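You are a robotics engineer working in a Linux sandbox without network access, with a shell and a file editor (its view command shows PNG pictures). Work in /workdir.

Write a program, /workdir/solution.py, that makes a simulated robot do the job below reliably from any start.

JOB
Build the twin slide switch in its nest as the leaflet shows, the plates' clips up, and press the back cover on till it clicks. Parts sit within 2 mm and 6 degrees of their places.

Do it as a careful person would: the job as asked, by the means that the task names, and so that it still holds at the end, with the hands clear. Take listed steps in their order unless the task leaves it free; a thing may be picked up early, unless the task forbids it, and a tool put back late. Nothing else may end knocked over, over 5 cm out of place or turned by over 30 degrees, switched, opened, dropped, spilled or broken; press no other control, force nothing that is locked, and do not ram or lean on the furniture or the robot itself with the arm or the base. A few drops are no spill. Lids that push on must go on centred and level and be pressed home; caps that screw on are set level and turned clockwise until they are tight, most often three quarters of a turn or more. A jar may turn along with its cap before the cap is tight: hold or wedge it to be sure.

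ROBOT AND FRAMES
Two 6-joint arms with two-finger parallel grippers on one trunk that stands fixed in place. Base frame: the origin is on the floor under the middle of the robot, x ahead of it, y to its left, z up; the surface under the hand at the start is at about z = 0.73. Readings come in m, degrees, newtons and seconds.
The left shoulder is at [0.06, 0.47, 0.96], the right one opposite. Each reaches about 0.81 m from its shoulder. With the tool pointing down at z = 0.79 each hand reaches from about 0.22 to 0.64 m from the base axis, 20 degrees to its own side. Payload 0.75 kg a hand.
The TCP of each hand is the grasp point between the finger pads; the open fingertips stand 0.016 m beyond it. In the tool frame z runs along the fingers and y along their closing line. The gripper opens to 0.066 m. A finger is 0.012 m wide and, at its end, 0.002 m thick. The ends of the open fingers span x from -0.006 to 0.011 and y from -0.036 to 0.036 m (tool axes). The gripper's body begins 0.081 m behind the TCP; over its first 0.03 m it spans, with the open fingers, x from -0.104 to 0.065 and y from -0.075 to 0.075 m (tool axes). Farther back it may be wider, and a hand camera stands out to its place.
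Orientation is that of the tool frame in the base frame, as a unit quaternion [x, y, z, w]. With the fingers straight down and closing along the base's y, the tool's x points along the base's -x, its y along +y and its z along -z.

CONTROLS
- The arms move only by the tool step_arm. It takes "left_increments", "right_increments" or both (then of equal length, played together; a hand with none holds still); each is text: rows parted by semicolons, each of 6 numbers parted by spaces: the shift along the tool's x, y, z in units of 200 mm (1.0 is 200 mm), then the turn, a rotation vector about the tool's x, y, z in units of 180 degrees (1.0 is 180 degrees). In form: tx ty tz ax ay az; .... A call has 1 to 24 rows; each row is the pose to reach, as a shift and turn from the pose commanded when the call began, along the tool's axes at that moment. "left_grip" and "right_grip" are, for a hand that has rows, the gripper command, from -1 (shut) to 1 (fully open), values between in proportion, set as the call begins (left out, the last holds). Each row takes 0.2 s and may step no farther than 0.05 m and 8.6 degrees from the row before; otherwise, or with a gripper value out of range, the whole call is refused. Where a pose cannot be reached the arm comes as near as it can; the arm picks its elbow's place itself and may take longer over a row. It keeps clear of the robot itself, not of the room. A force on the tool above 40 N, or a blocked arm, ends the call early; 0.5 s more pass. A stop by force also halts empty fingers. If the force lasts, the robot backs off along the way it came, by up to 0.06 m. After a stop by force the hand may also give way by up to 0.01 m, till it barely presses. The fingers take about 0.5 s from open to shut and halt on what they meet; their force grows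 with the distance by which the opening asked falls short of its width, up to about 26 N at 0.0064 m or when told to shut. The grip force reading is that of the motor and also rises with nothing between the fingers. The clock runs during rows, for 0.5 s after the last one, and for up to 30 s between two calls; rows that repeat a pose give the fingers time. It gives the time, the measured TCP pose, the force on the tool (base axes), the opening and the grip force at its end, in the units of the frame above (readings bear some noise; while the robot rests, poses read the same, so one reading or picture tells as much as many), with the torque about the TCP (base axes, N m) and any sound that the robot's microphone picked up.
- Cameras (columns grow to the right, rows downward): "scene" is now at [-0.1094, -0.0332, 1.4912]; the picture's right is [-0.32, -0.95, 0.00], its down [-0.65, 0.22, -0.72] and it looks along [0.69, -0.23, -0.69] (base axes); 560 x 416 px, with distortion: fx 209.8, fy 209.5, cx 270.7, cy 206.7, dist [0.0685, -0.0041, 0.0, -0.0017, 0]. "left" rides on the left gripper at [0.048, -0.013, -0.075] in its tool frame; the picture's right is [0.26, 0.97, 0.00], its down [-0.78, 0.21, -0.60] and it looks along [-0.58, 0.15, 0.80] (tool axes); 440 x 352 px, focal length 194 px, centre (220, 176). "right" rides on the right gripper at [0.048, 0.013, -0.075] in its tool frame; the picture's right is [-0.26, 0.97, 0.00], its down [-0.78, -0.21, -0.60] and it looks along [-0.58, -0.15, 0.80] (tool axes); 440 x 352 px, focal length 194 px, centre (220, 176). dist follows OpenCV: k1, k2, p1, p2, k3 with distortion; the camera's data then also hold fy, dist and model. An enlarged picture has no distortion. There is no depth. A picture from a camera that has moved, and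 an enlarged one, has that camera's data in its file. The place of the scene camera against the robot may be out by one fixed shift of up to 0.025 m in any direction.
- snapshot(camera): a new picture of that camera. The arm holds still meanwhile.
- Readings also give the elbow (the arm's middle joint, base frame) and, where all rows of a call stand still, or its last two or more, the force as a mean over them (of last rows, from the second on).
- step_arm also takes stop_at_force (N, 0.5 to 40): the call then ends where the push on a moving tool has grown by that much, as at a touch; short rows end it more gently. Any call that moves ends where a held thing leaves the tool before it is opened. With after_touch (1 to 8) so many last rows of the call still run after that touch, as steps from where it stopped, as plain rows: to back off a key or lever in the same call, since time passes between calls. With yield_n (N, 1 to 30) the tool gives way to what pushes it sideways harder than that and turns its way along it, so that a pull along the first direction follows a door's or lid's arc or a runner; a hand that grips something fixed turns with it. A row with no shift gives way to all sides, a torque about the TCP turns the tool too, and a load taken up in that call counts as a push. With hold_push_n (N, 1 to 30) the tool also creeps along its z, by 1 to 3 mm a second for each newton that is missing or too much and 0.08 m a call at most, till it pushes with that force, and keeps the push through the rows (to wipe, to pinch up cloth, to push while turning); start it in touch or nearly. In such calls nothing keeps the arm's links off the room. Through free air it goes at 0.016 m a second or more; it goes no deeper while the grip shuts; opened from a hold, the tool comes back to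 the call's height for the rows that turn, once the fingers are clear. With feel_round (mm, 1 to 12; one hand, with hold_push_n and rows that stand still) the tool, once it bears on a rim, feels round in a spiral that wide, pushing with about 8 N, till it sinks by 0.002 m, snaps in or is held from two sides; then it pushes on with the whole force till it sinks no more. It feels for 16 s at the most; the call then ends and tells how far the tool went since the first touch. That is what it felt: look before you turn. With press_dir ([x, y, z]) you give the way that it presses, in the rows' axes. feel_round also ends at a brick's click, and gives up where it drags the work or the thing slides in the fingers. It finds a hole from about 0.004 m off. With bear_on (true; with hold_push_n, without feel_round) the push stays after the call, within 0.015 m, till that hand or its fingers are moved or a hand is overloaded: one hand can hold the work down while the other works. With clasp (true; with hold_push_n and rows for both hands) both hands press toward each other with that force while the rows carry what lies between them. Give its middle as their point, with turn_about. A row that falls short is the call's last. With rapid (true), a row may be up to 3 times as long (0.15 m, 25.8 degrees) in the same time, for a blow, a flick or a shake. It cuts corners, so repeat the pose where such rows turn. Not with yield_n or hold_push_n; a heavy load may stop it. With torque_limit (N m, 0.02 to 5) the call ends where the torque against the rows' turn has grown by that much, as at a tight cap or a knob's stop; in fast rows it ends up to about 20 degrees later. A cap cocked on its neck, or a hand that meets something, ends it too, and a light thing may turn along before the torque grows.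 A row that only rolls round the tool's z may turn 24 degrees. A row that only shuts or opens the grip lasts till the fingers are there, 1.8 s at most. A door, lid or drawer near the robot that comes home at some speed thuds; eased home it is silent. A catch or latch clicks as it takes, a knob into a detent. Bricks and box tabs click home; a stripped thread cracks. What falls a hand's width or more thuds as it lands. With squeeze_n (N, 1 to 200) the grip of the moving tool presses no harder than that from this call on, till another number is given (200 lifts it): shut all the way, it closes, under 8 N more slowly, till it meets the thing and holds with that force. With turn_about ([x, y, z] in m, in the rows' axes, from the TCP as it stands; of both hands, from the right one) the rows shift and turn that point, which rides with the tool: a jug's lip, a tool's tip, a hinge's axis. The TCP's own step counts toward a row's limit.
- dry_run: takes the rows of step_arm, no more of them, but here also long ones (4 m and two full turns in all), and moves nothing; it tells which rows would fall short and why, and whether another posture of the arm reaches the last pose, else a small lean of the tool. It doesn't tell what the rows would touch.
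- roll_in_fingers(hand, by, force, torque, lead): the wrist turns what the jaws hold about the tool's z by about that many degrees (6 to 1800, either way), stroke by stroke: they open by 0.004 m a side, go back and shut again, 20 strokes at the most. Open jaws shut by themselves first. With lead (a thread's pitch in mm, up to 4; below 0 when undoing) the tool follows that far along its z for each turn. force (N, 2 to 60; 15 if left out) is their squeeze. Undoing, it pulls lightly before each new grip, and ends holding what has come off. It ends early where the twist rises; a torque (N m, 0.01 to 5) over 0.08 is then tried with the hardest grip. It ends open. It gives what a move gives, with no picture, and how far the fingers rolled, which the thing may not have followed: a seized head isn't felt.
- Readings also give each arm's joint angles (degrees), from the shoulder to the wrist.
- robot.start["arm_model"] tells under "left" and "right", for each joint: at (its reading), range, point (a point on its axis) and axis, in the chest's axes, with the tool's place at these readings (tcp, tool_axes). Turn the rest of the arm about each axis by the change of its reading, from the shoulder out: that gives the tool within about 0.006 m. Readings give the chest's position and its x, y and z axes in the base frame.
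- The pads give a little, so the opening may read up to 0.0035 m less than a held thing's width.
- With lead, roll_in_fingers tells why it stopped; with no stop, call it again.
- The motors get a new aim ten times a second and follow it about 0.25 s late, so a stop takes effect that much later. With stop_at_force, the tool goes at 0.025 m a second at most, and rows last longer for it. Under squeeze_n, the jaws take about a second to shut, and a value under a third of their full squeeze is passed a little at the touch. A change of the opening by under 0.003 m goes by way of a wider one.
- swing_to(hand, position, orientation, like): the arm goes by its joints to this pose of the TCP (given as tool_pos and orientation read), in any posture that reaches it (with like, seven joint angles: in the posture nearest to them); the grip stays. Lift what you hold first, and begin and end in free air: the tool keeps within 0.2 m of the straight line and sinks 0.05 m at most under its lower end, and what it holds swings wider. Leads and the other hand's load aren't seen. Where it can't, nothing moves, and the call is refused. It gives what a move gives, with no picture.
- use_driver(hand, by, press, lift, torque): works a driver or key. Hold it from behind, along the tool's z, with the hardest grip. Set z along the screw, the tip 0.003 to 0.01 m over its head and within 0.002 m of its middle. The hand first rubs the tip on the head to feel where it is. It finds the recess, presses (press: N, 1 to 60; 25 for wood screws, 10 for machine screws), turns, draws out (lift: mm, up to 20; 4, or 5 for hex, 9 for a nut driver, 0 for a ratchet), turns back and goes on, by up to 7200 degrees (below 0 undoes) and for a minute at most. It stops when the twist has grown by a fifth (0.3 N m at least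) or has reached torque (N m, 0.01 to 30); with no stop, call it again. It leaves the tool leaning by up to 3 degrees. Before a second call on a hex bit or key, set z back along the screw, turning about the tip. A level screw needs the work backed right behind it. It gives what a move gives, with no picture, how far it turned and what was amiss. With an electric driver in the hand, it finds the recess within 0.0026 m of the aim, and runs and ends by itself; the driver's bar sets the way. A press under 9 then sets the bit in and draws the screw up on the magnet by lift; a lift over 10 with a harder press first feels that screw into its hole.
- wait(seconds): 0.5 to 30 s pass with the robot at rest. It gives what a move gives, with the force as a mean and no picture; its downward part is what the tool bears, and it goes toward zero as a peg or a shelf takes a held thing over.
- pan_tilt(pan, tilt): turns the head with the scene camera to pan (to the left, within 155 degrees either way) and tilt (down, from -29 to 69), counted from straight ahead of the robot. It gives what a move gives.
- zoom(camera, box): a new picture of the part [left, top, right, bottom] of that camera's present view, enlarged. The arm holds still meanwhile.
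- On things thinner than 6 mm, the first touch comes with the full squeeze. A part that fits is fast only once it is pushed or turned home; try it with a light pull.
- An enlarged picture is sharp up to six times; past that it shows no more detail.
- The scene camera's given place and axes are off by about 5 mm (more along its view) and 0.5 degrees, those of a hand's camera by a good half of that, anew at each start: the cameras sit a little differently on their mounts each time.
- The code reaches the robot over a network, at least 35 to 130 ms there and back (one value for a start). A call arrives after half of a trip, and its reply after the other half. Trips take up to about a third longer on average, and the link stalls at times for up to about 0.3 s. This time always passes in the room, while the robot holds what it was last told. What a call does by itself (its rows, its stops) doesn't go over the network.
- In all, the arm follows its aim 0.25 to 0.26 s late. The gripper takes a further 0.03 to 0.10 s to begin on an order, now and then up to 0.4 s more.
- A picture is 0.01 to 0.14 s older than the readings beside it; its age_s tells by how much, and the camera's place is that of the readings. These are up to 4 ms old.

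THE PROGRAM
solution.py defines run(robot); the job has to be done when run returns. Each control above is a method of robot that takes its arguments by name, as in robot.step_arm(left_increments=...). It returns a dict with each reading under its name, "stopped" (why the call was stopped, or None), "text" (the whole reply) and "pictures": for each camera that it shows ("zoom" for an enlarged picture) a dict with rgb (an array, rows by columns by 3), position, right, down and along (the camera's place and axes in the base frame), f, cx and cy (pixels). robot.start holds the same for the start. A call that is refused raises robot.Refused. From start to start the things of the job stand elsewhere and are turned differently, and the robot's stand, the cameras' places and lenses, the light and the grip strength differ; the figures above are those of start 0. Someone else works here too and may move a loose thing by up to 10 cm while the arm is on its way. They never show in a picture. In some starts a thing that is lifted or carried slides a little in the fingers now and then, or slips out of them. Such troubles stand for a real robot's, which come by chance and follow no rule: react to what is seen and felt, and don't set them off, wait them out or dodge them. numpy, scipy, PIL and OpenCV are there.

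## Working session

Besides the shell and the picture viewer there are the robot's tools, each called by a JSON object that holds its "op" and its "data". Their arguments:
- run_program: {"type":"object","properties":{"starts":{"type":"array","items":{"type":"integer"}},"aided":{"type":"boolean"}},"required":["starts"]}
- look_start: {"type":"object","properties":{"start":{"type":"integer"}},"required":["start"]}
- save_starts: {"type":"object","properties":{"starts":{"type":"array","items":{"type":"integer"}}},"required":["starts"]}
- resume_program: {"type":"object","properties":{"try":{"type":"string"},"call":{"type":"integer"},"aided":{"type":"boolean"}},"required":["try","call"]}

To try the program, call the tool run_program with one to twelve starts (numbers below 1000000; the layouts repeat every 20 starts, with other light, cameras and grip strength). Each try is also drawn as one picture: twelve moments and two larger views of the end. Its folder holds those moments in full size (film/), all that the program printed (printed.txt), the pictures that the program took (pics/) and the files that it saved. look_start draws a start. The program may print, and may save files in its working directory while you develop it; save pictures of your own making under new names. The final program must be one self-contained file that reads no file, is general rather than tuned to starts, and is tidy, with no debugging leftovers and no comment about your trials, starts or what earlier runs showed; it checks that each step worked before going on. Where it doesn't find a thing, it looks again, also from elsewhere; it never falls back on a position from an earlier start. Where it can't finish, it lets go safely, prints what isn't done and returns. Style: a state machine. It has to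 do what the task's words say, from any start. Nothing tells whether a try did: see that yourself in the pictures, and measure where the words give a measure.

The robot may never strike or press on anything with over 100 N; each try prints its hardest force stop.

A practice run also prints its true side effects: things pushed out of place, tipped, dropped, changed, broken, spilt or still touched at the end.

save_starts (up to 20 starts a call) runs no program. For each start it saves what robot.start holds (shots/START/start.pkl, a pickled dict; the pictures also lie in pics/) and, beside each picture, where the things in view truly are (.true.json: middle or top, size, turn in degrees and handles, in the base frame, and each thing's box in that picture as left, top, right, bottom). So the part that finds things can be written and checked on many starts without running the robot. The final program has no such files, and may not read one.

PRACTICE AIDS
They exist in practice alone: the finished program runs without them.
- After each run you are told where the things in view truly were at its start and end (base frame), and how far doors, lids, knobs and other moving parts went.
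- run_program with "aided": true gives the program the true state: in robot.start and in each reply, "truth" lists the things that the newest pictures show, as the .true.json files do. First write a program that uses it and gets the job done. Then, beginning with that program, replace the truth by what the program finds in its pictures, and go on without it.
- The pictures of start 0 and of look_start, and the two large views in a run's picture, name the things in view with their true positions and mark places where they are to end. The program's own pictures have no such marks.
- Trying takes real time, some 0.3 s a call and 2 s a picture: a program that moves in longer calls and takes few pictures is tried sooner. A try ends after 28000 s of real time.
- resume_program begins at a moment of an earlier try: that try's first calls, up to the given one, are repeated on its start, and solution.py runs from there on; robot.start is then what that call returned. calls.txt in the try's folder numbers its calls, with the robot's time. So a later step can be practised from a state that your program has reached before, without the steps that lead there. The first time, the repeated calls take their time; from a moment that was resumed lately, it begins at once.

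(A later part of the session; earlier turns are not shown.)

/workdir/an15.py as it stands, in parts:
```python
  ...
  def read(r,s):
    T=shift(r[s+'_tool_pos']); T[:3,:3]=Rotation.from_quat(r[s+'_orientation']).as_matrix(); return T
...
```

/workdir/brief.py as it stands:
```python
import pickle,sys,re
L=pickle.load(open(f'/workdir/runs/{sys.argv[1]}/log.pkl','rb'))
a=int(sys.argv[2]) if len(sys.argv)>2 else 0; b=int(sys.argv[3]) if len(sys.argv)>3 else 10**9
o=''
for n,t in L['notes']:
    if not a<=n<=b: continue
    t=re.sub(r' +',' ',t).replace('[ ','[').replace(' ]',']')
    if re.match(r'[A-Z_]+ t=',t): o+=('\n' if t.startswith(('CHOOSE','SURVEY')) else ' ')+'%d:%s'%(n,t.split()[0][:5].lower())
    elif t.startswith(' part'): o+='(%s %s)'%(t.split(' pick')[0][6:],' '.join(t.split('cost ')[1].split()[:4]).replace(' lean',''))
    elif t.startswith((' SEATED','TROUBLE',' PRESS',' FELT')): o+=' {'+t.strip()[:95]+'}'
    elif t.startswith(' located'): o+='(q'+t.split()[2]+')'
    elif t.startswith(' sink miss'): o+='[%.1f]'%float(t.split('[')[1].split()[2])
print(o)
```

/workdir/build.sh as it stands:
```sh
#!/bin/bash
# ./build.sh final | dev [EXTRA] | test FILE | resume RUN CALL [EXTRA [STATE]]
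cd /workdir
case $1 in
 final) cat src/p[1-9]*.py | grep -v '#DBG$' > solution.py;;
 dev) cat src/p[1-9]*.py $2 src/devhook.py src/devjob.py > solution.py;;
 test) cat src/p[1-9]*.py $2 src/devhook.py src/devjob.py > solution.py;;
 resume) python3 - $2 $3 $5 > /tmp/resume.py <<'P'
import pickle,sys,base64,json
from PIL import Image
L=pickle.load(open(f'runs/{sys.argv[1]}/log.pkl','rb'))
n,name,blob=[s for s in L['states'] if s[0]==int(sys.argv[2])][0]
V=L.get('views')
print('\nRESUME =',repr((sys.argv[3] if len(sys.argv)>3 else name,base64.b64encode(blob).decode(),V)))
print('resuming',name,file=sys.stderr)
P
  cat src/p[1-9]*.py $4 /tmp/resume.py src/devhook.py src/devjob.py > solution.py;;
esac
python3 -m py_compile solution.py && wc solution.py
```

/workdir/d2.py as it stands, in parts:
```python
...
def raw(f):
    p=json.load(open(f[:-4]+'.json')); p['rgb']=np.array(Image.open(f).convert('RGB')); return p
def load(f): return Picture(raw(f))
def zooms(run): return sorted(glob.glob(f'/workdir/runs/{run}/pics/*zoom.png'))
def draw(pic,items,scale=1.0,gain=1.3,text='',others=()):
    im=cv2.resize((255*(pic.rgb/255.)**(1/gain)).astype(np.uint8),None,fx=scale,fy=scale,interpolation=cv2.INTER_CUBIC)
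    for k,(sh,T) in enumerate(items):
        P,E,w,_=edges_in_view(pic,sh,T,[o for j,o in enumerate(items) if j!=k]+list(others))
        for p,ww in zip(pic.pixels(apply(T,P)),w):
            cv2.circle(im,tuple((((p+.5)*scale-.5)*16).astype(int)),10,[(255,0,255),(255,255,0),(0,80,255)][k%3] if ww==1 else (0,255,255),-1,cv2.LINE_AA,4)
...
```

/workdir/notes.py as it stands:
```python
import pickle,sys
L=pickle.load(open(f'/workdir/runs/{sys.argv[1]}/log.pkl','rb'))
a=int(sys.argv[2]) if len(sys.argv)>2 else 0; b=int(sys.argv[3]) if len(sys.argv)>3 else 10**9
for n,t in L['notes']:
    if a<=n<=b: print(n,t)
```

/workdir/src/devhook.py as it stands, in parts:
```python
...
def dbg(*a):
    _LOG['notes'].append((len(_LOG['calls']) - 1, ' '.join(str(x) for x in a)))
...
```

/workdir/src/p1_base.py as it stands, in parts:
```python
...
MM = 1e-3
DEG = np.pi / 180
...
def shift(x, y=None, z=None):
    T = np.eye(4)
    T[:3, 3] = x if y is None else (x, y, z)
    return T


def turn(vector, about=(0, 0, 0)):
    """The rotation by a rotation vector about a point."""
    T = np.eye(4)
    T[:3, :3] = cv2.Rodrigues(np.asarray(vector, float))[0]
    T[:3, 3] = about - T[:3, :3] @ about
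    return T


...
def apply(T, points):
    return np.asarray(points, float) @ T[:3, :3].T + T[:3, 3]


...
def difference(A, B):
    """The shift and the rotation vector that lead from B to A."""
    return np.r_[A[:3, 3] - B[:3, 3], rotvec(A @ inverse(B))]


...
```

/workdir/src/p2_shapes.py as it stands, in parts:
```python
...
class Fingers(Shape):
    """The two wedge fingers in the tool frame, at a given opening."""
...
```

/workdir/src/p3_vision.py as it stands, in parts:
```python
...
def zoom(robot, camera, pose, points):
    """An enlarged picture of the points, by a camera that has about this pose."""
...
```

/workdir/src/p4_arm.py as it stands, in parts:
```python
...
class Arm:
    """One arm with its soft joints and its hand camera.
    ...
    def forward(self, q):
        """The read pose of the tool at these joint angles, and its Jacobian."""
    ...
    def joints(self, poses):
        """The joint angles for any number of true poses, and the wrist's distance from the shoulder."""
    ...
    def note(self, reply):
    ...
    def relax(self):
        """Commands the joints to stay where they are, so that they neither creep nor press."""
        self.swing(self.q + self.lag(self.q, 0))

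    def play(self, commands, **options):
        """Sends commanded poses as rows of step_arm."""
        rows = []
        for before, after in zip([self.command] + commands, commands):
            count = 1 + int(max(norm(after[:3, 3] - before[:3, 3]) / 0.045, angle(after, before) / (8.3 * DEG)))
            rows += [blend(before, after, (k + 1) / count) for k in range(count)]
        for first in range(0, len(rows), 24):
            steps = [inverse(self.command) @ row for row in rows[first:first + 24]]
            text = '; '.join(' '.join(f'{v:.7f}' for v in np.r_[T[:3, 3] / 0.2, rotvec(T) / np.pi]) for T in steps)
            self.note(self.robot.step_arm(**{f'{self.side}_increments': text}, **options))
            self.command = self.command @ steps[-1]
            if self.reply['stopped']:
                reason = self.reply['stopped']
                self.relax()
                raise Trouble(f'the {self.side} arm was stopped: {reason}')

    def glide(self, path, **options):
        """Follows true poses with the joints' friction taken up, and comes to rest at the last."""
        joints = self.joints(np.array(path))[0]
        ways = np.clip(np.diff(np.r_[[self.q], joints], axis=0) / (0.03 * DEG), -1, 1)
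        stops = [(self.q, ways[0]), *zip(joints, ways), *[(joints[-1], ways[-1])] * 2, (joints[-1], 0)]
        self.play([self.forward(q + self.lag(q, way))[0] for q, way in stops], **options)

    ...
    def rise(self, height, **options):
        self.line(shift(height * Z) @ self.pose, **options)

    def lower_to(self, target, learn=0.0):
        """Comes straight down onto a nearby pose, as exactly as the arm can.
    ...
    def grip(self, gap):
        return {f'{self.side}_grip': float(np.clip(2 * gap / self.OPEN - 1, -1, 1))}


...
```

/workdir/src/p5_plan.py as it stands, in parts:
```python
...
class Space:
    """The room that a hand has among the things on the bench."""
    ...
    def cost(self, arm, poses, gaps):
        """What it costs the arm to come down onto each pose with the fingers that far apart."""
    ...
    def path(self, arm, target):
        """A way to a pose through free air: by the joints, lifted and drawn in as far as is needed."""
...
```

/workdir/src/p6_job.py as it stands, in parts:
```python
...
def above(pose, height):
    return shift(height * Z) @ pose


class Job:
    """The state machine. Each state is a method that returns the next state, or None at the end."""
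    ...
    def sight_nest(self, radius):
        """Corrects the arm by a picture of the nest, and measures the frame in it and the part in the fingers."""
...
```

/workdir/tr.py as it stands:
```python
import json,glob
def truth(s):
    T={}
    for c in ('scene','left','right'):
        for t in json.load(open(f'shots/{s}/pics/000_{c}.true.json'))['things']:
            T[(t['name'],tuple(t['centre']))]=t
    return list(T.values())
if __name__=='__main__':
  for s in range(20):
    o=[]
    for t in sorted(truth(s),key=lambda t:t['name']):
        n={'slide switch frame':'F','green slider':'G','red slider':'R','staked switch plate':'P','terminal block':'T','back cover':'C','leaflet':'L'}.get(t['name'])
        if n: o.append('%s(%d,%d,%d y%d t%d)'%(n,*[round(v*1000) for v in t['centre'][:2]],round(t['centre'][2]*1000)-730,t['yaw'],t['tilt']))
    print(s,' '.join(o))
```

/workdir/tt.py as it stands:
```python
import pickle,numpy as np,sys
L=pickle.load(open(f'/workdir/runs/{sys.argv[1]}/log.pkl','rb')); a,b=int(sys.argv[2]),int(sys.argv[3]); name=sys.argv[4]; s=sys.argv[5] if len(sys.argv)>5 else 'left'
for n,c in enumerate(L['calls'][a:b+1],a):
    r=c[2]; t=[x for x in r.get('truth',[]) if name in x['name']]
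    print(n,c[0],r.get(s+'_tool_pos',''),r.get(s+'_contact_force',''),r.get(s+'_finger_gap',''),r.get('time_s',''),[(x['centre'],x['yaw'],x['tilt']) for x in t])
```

View /workdir/runs/023_start10/film.png

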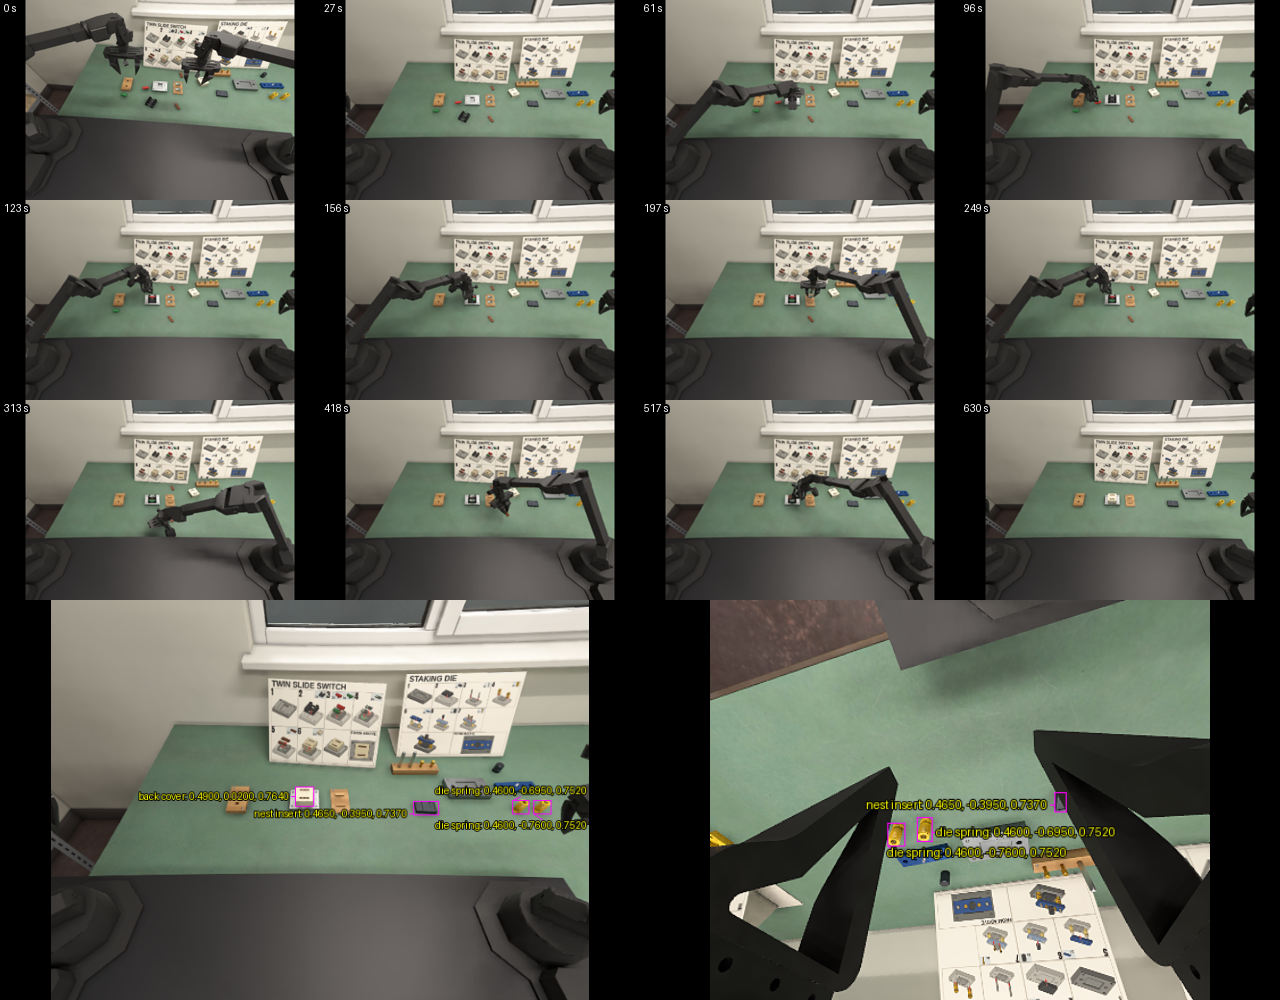

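```bash
cd /workdir
cat > /tmp/x.py <<'E'

def _press(self):
    bench = self.bench
    cover = bench.seated[-1]
    top = apply(cover.pose, (0, 0, 27 * MM))
    poses = np.array([shift(top) @ turn(heading * DEG * Z) @ turn((180 + lean) * DEG * Y) @ turn(roll * DEG * Z) @ shift(-Fingers.TIP)
                      for heading in range(0, 360, 15) for lean in range(0, 45, 5) for roll in range(0, 360, 45)])
    space = Space(bench)
    costs = np.array([space.cost(arm, above(poses, 8 * MM), 0) + np.maximum(arm.joints(poses)[0][:, 1] / DEG - 56, 0) for arm in self.arms])
    side, k = np.unravel_index(costs.argmin(), costs.shape)
    arm = self.arm = self.arms[side]
    pose = poses[k]
    print(arm.side, costs.min(), np.round(arm.joints(pose)[0] / DEG), 'lean', np.arccos(-pose[2, 2]) / DEG)
    arm.glide(space.path(arm, above(pose, 30 * MM)), **arm.grip(0))
    self.sight_nest(15 * MM)
    arm.lower_to(above(pose, 1 * MM))
    down = (-Z @ arm.read[:3, :3]).tolist()
    for f in (5, 10, 15, 20, 25, 30):
        r = self.robot.step_arm(**{arm.side + '_increments': '; '.join(['0 0 0 0 0 0'] * 15)}, hold_push_n=f, press_dir=down)
        arm.note(r)
        print(f, r['time_s'], np.round(difference(arm.pose, pose) / np.repeat([MM, DEG], 3), 1), r[arm.side + '_contact_force'], r['stopped'], {k: v for k, v in r.items() if 'sound' in k or 'hear' in k}, r['text'][:150].split('time_s')[0])
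        dbg(r['text'], list(r))
    arm.relax()
    arm.rise(45 * MM)
    self.sight_nest(10 * MM)
    return self.finish
Job.press = _press
E
./build.sh resume 023_start10 395 /tmp/x.py press; tail -3 runs/023_start10/calls.txt; sed -n 394,397p runs/023_start10/calls.txt | cut -c1-150
```

```text
  1366   9154 146300 solution.py
395 619.7 s zoom
396 626.9 s step_arm
397 630.3 s step_arm
394 619.6 s wait
395 619.7 s zoom
396 626.9 s step_arm
397 630.3 s step_arm
resuming finish
```

{"op": "resume_program", "data": {"try": "023_start10", "call": 395, "aided": true}}

```text
start 10: the program ran to its end; ended at 662 s after 17 calls; force stops 1, the hardest at 40 N; side effects: none; picture: runs/024_start10/film.png
truly, at the start (base frame, m): slide switch frame middle [0.356, 0.07, 0.74], turned 65.0 degrees; green slider middle [0.395, 0.251, 0.742], turned -99.0 degrees; red slider middle [0.465, 0.116, 0.742], turned -77.0 degrees; staked switch plate middle [0.471, -0.105, 0.746], turned -90.0 degrees; terminal block middle [0.619, -0.131, 0.739], turned 12.0 degrees; staked switch plate middle [0.519, -0.105, 0.746], turned -90.0 degrees; terminal block middle [0.341, -0.098, 0.739], turned -150.0 degrees; back cover middle [0.56, -0.28, 0.742], turned -71.0 degrees; nest insert middle [0.465, -0.395, 0.737], turned -94.0 degrees; guide pillar middle [0.65, -0.34, 0.78], turned -90.0 degrees
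truly, at the end (base frame, m): slide switch frame middle [0.489, 0.019, 0.756], turned 90.0 degrees; green slider middle [0.471, 0.02, 0.748], turned -90.0 degrees; red slider middle [0.508, 0.018, 0.748], turned -90.0 degrees; staked switch plate middle [0.507, 0.019, 0.76], turned -90.0 degrees; terminal block middle [0.472, 0.019, 0.772], turned 90.0 degrees; terminal block middle [0.507, 0.019, 0.772], turned 90.0 degrees; back cover middle [0.5, 0.019, 0.773], turned -90.0 degrees; die spring middle [0.46, -0.695, 0.752], turned -90.0 degrees; nest insert middle [0.465, -0.395, 0.737], turned -94.0 degrees; die spring middle [0.46, -0.76, 0.752], turned -90.0 degrees
left 0.21943484978419328 [ -47.   56.   53.    2.   55. -135.] lean 14.999999999999995
5 632.1 [ 1.9 -1.8  2.2 -0.4 -0.9  0.1] [-2.1, 3.5, 9.3] None {} 
10 635.7 [ 3.8 -3.1  1.3 -0.8 -1.3  0. ] [-6.2, 8.3, 13.1] None {} 
15 639.4 [ 6.2 -4.7  0.9 -1.4 -1.9  0.1] [-0.4, 1.3, 16.1] None {} 
20 643.0 [ 9.1 -6.7 -0.  -2.  -2.7  0.2] [-8.1, 11.3, 22.8] None {} 
25 646.6 [16.8 -9.4 -2.2 -3.  -4.2  0.4] [-6.1, 10.3, 28.8] None {} 
30 648.2 [20.  -9.3 -1.2 -3.4 -4.6  0.7] [-10.0, 9.4, 0.2] stopped in row 5 (left hand): the force on the tool passed its limit at 40 N (the readings are from after the stop); the commanded pose is now the measured one {}
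```

```bash
cd /workdir; python3 notes.py 024_start10 | cut -c1-900 | head -30; python3 tt.py 024_start10 0 20 cover; cat runs/024_start10/calls.txt | tail -18; ls runs/024_start10/pics | tail; W=560 python3 big.py 024_start10 3 15
```

```text
0 _PRESS t=619
3   fixture nest q 0.53 seen 0.29
3   anchor left moved [-0.46 -2.39 -7.45 -1.91 -2.63  0.38] offset [ 7.84  5.98 -6.37] [-3.07 -0.73  2.74]
3   frame q 0.82 [ 2.39 -0.69 15.81  0.    0.   -0.12]
5   lower_to miss [ 0.22  0.08  2.05  0.08 -0.2   0.04] q [ -46.   58.   45.    2.   64. -134.] travel [-0.25  3.28 -2.6   0.86  0.84 -0.6 ]
6 time_s: 632.1
left_tool_pos: [0.4934, 0.0209, 0.7999]
left_orientation: [-0.684, 0.72, -0.115, 0.014]
left_contact_force: [-2.1, 3.5, 9.3]
left_mean force: [-4.79, 6.2, 8.28]
left_torque: [0.25, 0.31, -0.01]
left_finger_gap: 0.0
left_finger_force: 25.6
left_joint angles: [46.5, 58.6, 0.0, 45.2, -1.7, 63.0, 134.0]
left_elbow: [0.256, 0.2643, 1.0634]
right_tool_pos: [0.2094, -0.5505, 1.0]
right_orientation: [-0.023, 1.0, -0.013, -0.001]
right_contact_force: [0.5, 0.2, 1.3]
right_mean force: [0.26, -0.37, 0.07]
right_torque: [-0.03, 0.01, 0.03]
right_finger_gap: 0.0663
right_finger_force: 0.0
right_joint angles: [-26.7, -36.5, 0.0, 133.5, -1.4, 82.3, -29.1]
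right_elbow: [-0.0563, -0.4104, 1.2338]
left joints allow a turn about the tool's z of: [310.0, -40.0]
chest position: [-0.0001, 0.0, 0.96]
chest axes: [[1.0, 0.0, 0.0002], [0.0, 1.0, -0.0001], [-0.0002, 0.0001, 1.0]]
head pan, tilt: [0.0, 50.1] ['stopped', 'text', 'time_s', 'left_tool_pos', 'left_orientation', 'left_contact_force', 'left_mean force', 'left_torque', 'left_finger_gap', 'left_finger_force', 'left_joint angles', 'left_elbow', 'right_tool_pos', 'right_orientation', 'right_contact_force', 'right_mean force', 'right_torque', 'right_finger_gap', 'right_finger_force', 'right_joint angles', 'right_elbow', "left joints allow a turn about the tool's z of", 'chest position', 'chest axes', 'head pan, tilt', 'truth', 'pictures']
7 time_s: 635.7
left_tool_pos: [0.4953, 0.0196, 0.799]
0 start [0.4898, 0.0196, 0.8253] [-8.6, 10.3, -3.3] 0.0634 618.7 [([0.494, 0.02, 0.773], -91.0, 12)]
1 step_arm [0.4874, 0.0236, 0.8179] [-4.1, 3.7, -3.2] 0.0 624.3 [([0.494, 0.02, 0.773], -91.0, 12)]
2 wait [0.4874, 0.0235, 0.8182] [-2.8, 4.0, -2.0] 0.0 625.4 [([0.494, 0.02, 0.773], -91.0, 12)]
3 zoom     [([0.494, 0.02, 0.773], -91.0, 12)]
4 swing_to [0.4936, 0.021, 0.84] [-14.9, 15.8, -0.4] 0.0 627.5 [([0.494, 0.02, 0.773], -91.0, 12)]
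5 swing_to [0.4917, 0.0228, 0.8008] [-16.5, 18.5, 2.1] 0.0 628.4 [([0.494, 0.019, 0.773], -91.0, 12)]
6 step_arm [0.4934, 0.0209, 0.7999] [-2.1, 3.5, 9.3] 0.0 632.1 [([0.495, 0.019, 0.773], -91.0, 12)]
7 step_arm [0.4953, 0.0196, 0.799] [-6.2, 8.3, 13.1] 0.0 635.7 [([0.495, 0.019, 0.773], -90.0, 12)]
8 step_arm [0.4977, 0.018, 0.7986] [-0.4, 1.3, 16.1] 0.0 639.4 [([0.495, 0.019, 0.773], -90.0, 13)]
9 step_arm [0.5006, 0.016, 0.7977] [-8.1, 11.3, 22.8] 0.0 643.0 [([0.496, 0.018, 0.773], -90.0, 14)]
10 step_arm [0.5083, 0.0133, 0.7955] [-6.1, 10.3, 28.8] 0.0 646.6 [([0.499, 0.019, 0.773], -90.0, 23)]
11 step_arm [0.5115, 0.0134, 0.7965] [-10.0, 9.4, 0.2] 0.0 648.2 [([0.5, 0.019, 0.773], -90.0, 22)]
12 swing_to [0.5111, 0.013, 0.7966] [-2.8, 3.4, -0.9] 0.0 649.0 [([0.5, 0.019, 0.773], -90.0, 22)]
13 step_arm [0.5106, 0.0134, 0.839] [-5.2, 5.4, -3.2] 0.0 651.7 [([0.5, 0.019, 0.773], -90.0, 22)]
14 wait [0.5105, 0.0134, 0.8403] [-7.6, 7.6, -3.0] 0.0 652.8 [([0.5, 0.019, 0.773], -90.0, 22)]
15 zoom     [([0.5, 0.019, 0.773], -90.0, 22)]
16 step_arm [0.3845, 0.4851, 1.0301] [11.7, -0.9, 1.7] 0.0 658.9 [([0.5, 0.019, 0.773], -90.0, 22)]
17 step_arm [0.218, 0.5428, 1.008] [2.6, -0.3, 1.5] 0.0 662.1 [([0.5, 0.019, 0.773], -90.0, 22)]
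395 618.7 s zoom
396 624.3 s step_arm
397 625.4 s wait
398 625.5 s zoom
399 627.5 s swing_to
400 628.4 s swing_to
401 632.1 s step_arm
402 635.7 s step_arm
403 639.4 s step_arm
404 643.0 s step_arm
405 646.6 s step_arm
406 648.2 s step_arm
407 649.0 s swing_to
408 651.7 s step_arm
409 652.8 s wait
410 652.8 s zoom
411 658.9 s step_arm
412 662.1 s step_arm
442_zoom.json
442_zoom.png
446_zoom.json
446_zoom.png
458_zoom.json
458_zoom.png
```

View /tmp/m.png

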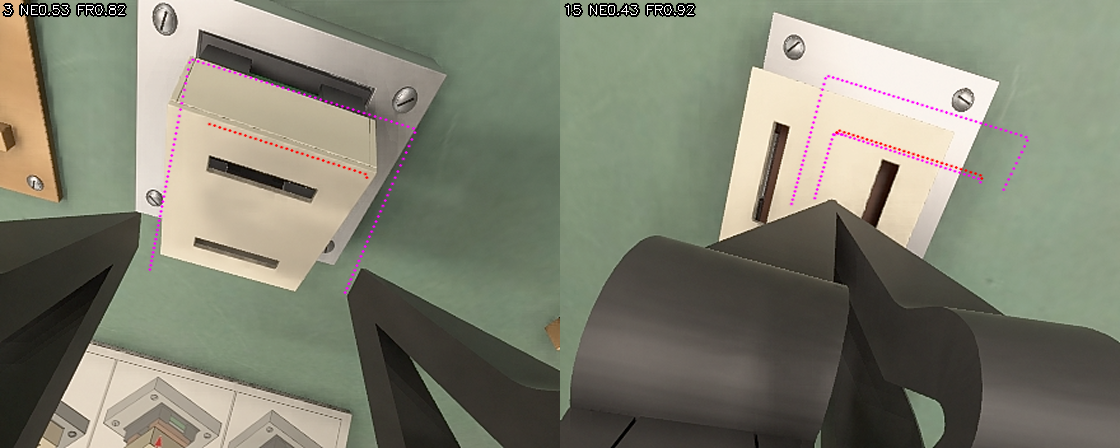

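```bash
cd /workdir
python3 - <<'E'
s=open('/workdir/d2.py').read()
s=s.replace("def zooms(run): return sorted(glob.glob(f'/workdir/runs/{run}/pics/*zoom.png'))","""def zooms(run):
    fs=sorted(glob.glob(f'/workdir/runs/{run}/pics/*zoom.png'),key=lambda f:int(f.split('/')[-1].split('_')[0])); p=f'/workdir/runs/{run}/log.pkl'
    return fs[-sum(c[0]=='zoom' for c in pickle.load(open(p,'rb'))['calls']):] if os.path.exists(p) else fs
class Stub:
    def __init__(s,run):
        s.L=pickle.load(open(f'/workdir/runs/{run}/log.pkl','rb')); s.start=dict(s.L['calls'][0][2],pictures={c:raw(f'/workdir/runs/{run}/pics/000_{c}.png') for c in('left','right','scene')})""")
open('/workdir/d2.py','w').write(s)
E
cat > an17.py <<'E'
from d2 import *
rows=[]
for run in sys.argv[1:]:
    R=Stub(run); A={s:Arm(R,s) for s in('left','right')}
    for c in R.L['calls']:
        if c[0]!='swing_to': continue
        a=A[c[1]['hand']]; a.note(c[2]); cmd=np.delete(c[1]['like'],2)*DEG*a.signs
        J=a.forward(a.q)[1]; w=np.r_[c[2][a.side+'_contact_force'],c[2][a.side+'_torque']]
        rows.append(np.r_[(cmd-a.q)/DEG,-J.T@w,a.q,J[2]])
D=np.array(rows); import matplotlib; matplotlib.use('Agg'); import matplotlib.pyplot as P
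f,ax=P.subplots(2,3,figsize=(11,6))
for i in range(6):
    x,y=D[:,i],D[:,6+i]; M=np.c_[x,np.ones(len(x)),D[:,18+i]]; k=np.linalg.lstsq(M,y,rcond=None)[0]; print(i,'k Nm/rad %.1f'%(k[0]/DEG),k,np.std(y-M@k)); ax.flat[i].plot(x,y,'.',ms=3)
f.savefig('/tmp/m.png',dpi=80)
E
python3 an17.py 023_start10 023_start14 023_start3; grep -o "sound[^\\]*" -r runs/023_start*/log.pkl -a | head
```

```text
Traceback (most recent call last):
  File "/workdir/an17.py", line 10, in <module>
    D=np.array(rows); import matplotlib; matplotlib.use('Agg'); import matplotlib.pyplot as P
                      ^^^^^^^^^^^^^^^^^
ModuleNotFoundError: No module named 'matplotlib'
```

View /tmp/m.png

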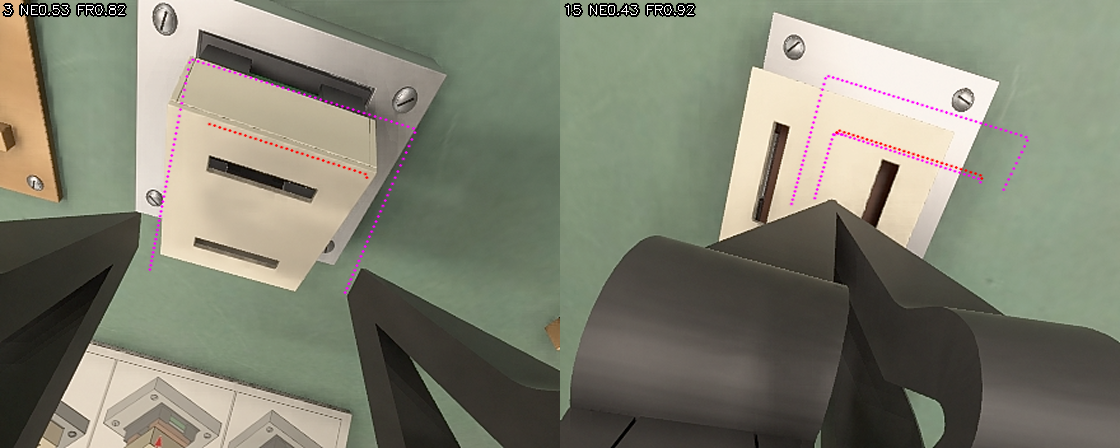

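```bash
cd /workdir; python3 - <<'E'
s=open('an17.py').read()
s=s[:s.index("D=np.array(rows)")]+'''D=np.array(rows)
for i in range(6):
    x,y=D[:,i],D[:,6+i]; M=np.c_[x,np.ones(len(x)),D[:,18+i]]; k=np.linalg.lstsq(M,y,rcond=None)[0]; print(i,'k Nm/rad %.1f'%(k[0]/DEG),k,'res %.2f'%np.std(y-M@k),'x range',np.percentile(x,[1,50,99]),'corr %.2f'%np.corrcoef(x,y)[0,1])
'''
open('an17.py','w').write(s)
E
python3 an17.py 023_start10 023_start14 023_start3; python3 notes.py 024_start10 | grep -A12 "^10 time" | head -12; python3 notes.py 024_start10 | grep -i -E "click|sound|hear"
```

```text
0 k Nm/rad -46.7 [-0.81  0.1   0.  ] res 0.89 x range [-0.31 -0.01  0.37] corr -0.17
1 k Nm/rad 21.8 [ 0.38 -1.13 -3.06] res 2.53 x range [-3.61 -0.38  3.42] corr 0.23
2 k Nm/rad 158.7 [  2.77  -4.69 -18.68] res 3.80 x range [-3.34 -0.55  0.7 ] corr 0.49
3 k Nm/rad -5.0 [-0.09 -0.01  0.55] res 0.20 x range [-0.69  0.02  0.65] corr -0.12
4 k Nm/rad -50.3 [-0.88 -0.88 -4.46] res 3.58 x range [-0.93 -0.12  1.25] corr -0.10
5 k Nm/rad 0.9 [0.01 0.   0.  ] res 0.04 x range [-0.58 -0.01  0.93] corr 0.12
10 time_s: 646.6
left_tool_pos: [0.5083, 0.0133, 0.7955]
left_orientation: [-0.682, 0.715, -0.151, 0.018]
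left_contact_force: [-6.1, 10.3, 28.8]
left_mean force: [-11.93, 15.36, 26.74]
left_torque: [0.25, 0.32, 0.02]
left_finger_gap: 0.0
left_finger_force: 25.6
left_joint angles: [46.1, 59.8, 0.0, 44.4, -2.2, 58.5, 134.2]
left_elbow: [0.262, 0.2615, 1.0576]
right_tool_pos: [0.2093, -0.5505, 1.0001]
right_orientation: [-0.023, 1.0, -0.013, -0.001]
```

```bash
cd /workdir; python3 notes.py 023_start3 99 145 | cut -c1-190; python3 tt.py 023_start3 102 143 "red" left | awk 'NR<24' | cut -c1-150; python3 - <<'E'
import pickle
L=pickle.load(open('/workdir/runs/023_start3/log.pkl','rb'))
for n in (104,105,106): print(L['calls'][n][:2] if L['calls'][n][0]!='step_arm' else '', L['calls'][n][2].get('left_joint angles'))
E
```

```text
99   gap 15.2 of 16.8
99 LIFT t=169
102   in hand q 0.83 moved [-0.66  0.71 -0.76 -1.55  0.78 -0.31] y 0.46 gap 15.2
102 CARRY t=173
104 SET_DOWN t=184
106   lower_to miss [-0.05  0.08  0.7  -0.02 -0.16 -0.07] q [-69.  50.  69.  23.  59. 100.] travel [ 0.25  2.76 -1.2  -0.64 -0.84  0.6 ]
106 REFUSED swing_to it found no way there; nothing moved
106 TROUBLE it found no way there; nothing moved
106 RECOVER t=185
107 CARRY t=188
108 SET_DOWN t=190
110   lower_to miss [-0.15 -0.02  0.9  -0.36 -0.05 -0.13] q [-69.  50.  70.  23.  59. 100.] travel [ 0.25  2.76 -1.2  -0.64 -0.84  0.6 ]
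110 REFUSED swing_to it found no way there; nothing moved
110 TROUBLE it found no way there; nothing moved
110 RECOVER t=192
111 CARRY t=194
112 SET_DOWN t=196
114   lower_to miss [-0.15 -0.12  1.   -0.14 -0.16 -0.09] q [-69.  50.  70.  23.  59. 100.] travel [ 0.25  2.76 -1.2  -0.64 -0.84  0.6 ]
114 REFUSED swing_to it found no way there; nothing moved
114 TROUBLE it found no way there; nothing moved
114 RECOVER t=198
115 CARRY t=200
116 SET_DOWN t=202
118   lower_to miss [-0.05 -0.32  1.1  -0.23 -0.27 -0.22] q [-69.  50.  70.  23.  59. 100.] travel [ 0.25  2.76 -1.2  -0.64 -0.84  0.6 ]
119   sink miss [ 1.36 -0.43  2.8  -0.38 -0.23 -0.06]
122 CHOOSE t=209
122   part red slider pick cost 2.2 right lean 20 (on part 20) width 17 open 29 q [ 67.  47.  78. -22.  51. -95.]
122 APPROACH t=209
128   located q 0.65 seen 1.00 [327.6  29.9 736.8] yaw 9 tilt 37
128   anchor right moved [0.   0.   6.66 0.   0.   0.  ] offset [7.34 6.89 9.16] [-0.15 -1.76  3.67]
128   pick cost 4.1 right lean 20 (on part 20) width 17 open 29 q [54. 56. 61. 24. 63. 45.]
128 APPROACH t=230
132   located q 0.89 seen 1.00 [329.3  32.2 737. ] yaw -2 tilt 2
132   anchor right moved [-2.06 -2.59  5.12 -1.41  1.49  0.  ] offset [ 7.69  6.57 14.18] [-1.52 -0.22  3.69]
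132   pick cost 3.7 right lean 20 (on part 20) width 17 open 29 q [ 69.  53.  70. -23.  53. -92.]
132 APPROACH t=239
136   located q 0.87 seen 1.00 [328.6  28.2 738.5] yaw -2 tilt 2
136   anchor right moved [-0.68  1.28  3.68 -1.73 -1.38  0.  ] offset [ 4.85 10.58 17.54] [-3.29 -1.54  3.68]
136   pick cost 2.3 right lean 20 (on part 20) width 17 open 29 q [ 68.  52.  72. -22.  50. -92.]
136 GRIP t=248
139   low look q 0.8605969865385186
139   anchor right moved [-0.01 -1.61 -0.25  0.34 -0.2   0.07] offset [ 4.65  8.65 17.25] [-2.97 -1.75  3.74]
141   lower_to miss [ 2.19  0.83 23.8   0.77 -1.06  0.19] q [ 68.  49.  72. -22.  52. -93.] travel [-0.25  2.85 -1.4   0.69 -0.81 -0.6 ]
142   gap 0.0 of 16.8
142 TROUBLE the fingers missed the red slider
142 RECOVER t=255
145 SURVEY t=260
102 zoom     [([0.587, 0.144, 0.796], 111.0, 0)]
103 step_arm [0.4187, 0.0426, 0.8111] [12.6, -16.6, -4.1] 0.0152 178.9 [([0.421, 0.043, 0.791], -65.0, 23)]
104 step_arm [0.312, -0.0125, 0.7895] [4.3, -10.8, -2.3] 0.0152 183.5 [([0.317, -0.009, 0.769], 178.0, 5)]
105 swing_to [0.3123, -0.0094, 0.7899] [7.2, -17.9, -5.3] 0.0152 184.4 [([0.318, -0.006, 0.769], 179.0, 5)]
106 swing_to [0.3119, -0.0103, 0.7678] [-6.5, 14.5, 3.8] 0.0152 185.3 [([0.317, -0.007, 0.747], 178.0, 6)]
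107 step_arm [0.3125, -0.0114, 0.7906] [3.5, -9.9, -0.7] 0.0152 187.5 [([0.318, -0.008, 0.77], 178.0, 5)]
108 step_arm [0.3118, -0.0099, 0.791] [1.8, -2.4, -1.0] 0.0152 189.7 [([0.317, -0.007, 0.77], 179.0, 6)]
109 swing_to [0.3115, -0.0099, 0.7896] [7.8, -17.9, -5.7] 0.0152 190.6 [([0.317, -0.007, 0.769], 179.0, 5)]
110 swing_to [0.3118, -0.0104, 0.768] [-6.0, 14.5, 3.7] 0.0152 191.5 [([0.317, -0.007, 0.747], 178.0, 5)]
111 step_arm [0.3126, -0.0122, 0.7899] [2.2, -5.8, -1.1] 0.0152 193.8 [([0.318, -0.009, 0.769], 178.0, 5)]
112 step_arm [0.3114, -0.0089, 0.7886] [1.6, -1.8, -1.9] 0.0152 196.1 [([0.317, -0.006, 0.768], 179.0, 6)]
113 swing_to [0.3116, -0.0093, 0.7902] [5.5, -16.8, -5.4] 0.0152 197.1 [([0.317, -0.006, 0.769], 179.0, 5)]
114 swing_to [0.3118, -0.0105, 0.7681] [-6.6, 15.9, 4.3] 0.0152 197.9 [([0.317, -0.007, 0.747], 178.0, 5)]
115 step_arm [0.3132, -0.0122, 0.7912] [2.7, -7.5, -0.6] 0.0152 200.1 [([0.318, -0.009, 0.77], 179.0, 5)]
116 step_arm [0.312, -0.0108, 0.7886] [-0.9, 1.6, -1.9] 0.0152 202.2 [([0.317, -0.007, 0.768], 179.0, 6)]
117 swing_to [0.3118, -0.01, 0.7902] [6.4, -18.1, -4.2] 0.0152 203.2 [([0.317, -0.007, 0.769], 179.0, 5)]
118 swing_to [0.3119, -0.0107, 0.7682] [-4.9, 13.7, 5.2] 0.0152 204.0 [([0.317, -0.007, 0.747], 178.0, 5)]
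119 swing_to [0.3133, -0.0108, 0.7659] [-5.2, 13.0, 6.3] 0.0152 204.8 [([0.319, -0.008, 0.745], 178.0, 5)]
120 swing_to [0.3138, -0.0112, 0.766] [4.8, -13.0, -2.3] 0.0152 205.6 [([0.319, -0.008, 0.745], 178.0, 5)]
121 step_arm [0.3135, -0.0105, 0.7662] [1.3, -3.0, -1.3] 0.0293 206.6 [([0.319, -0.004, 0.743], 179.0, 16)]
122 step_arm [0.3134, -0.0112, 0.8109] [4.1, -12.9, -1.0] 0.0293 209.2 [([0.32, 0.028, 0.742], 179.0, 180)]
123 step_arm [0.3571, 0.4506, 1.0044] [10.5, -2.4, 1.5] 0.0293 215.8 [([0.32, 0.028, 0.742], 179.0, 180)]
124 step_arm [0.209, 0.5401, 0.9977] [-0.5, 2.0, -0.6] 0.0293 219.3 [([0.32, 0.028, 0.742], 179.0, 180)]
 [69.5, 48.4, 0.0, 68.9, -22.4, 61.7, -101.4]
('swing_to', {'hand': 'left', 'position': [0.3139349803799271, -0.017317771239588078, 0.816300292694901], 'orientation': [0.9827052368689734, -0.002789939902060621, 0.1845939656306082, -0.014411853399325415], 'like': [69.79129574545807, 44.9056982993713, 0.0, 70.40303456584947, -23.643696695634628, 60.76775820505241, -99.57141132757103]}) [69.6, 47.7, 0.0, 70.3, -23.4, 61.0, -99.8]
('swing_to', {'hand': 'left', 'position': [0.3151294555384342, -0.015654559418521244, 0.774206696220515], 'orientation': [0.9850930969957271, -0.008753713261627745, 0.16902983184493403, -0.030722608970808765], 'like': [69.24129574545807, 50.22077271298455, 0.0, 68.50303456584946, -22.704488394487132, 59.423609943519395, -100.43141132757103]}) [69.4, 50.4, 0.0, 69.5, -23.0, 59.5, -100.2]
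```

```bash
cd /workdir; wc -l src/*; cat build.sh
```

```text
   50 src/devhook.py
   33 src/devjob.py
   74 src/p1_base.py
  120 src/p2_shapes.py
  241 src/p3_vision.py
  217 src/p4_arm.py
  312 src/p5_plan.py
  290 src/p6_job.py
 1337 total
#!/bin/bash
# ./build.sh final | dev [EXTRA] | test FILE | resume RUN CALL [EXTRA [STATE]]
cd /workdir
case $1 in
 final) cat src/p[1-9]*.py | grep -v '#DBG$' > solution.py;;
 dev) cat src/p[1-9]*.py $2 src/devhook.py src/devjob.py > solution.py;;
 test) cat src/p[1-9]*.py $2 src/devhook.py src/devjob.py > solution.py;;
 resume) python3 - $2 $3 $5 > /tmp/resume.py <<'P'
import pickle,sys,base64,json
from PIL import Image
L=pickle.load(open(f'runs/{sys.argv[1]}/log.pkl','rb'))
n,name,blob=[s for s in L['states'] if s[0]==int(sys.argv[2])][0]
V=L.get('views')
print('\nRESUME =',repr((sys.argv[3] if len(sys.argv)>3 else name,base64.b64encode(blob).decode(),V)))
print('resuming',name,file=sys.stderr)
P
  cat src/p[1-9]*.py $4 /tmp/resume.py src/devhook.py src/devjob.py > solution.py;;
esac
python3 -m py_compile solution.py && wc solution.py
```

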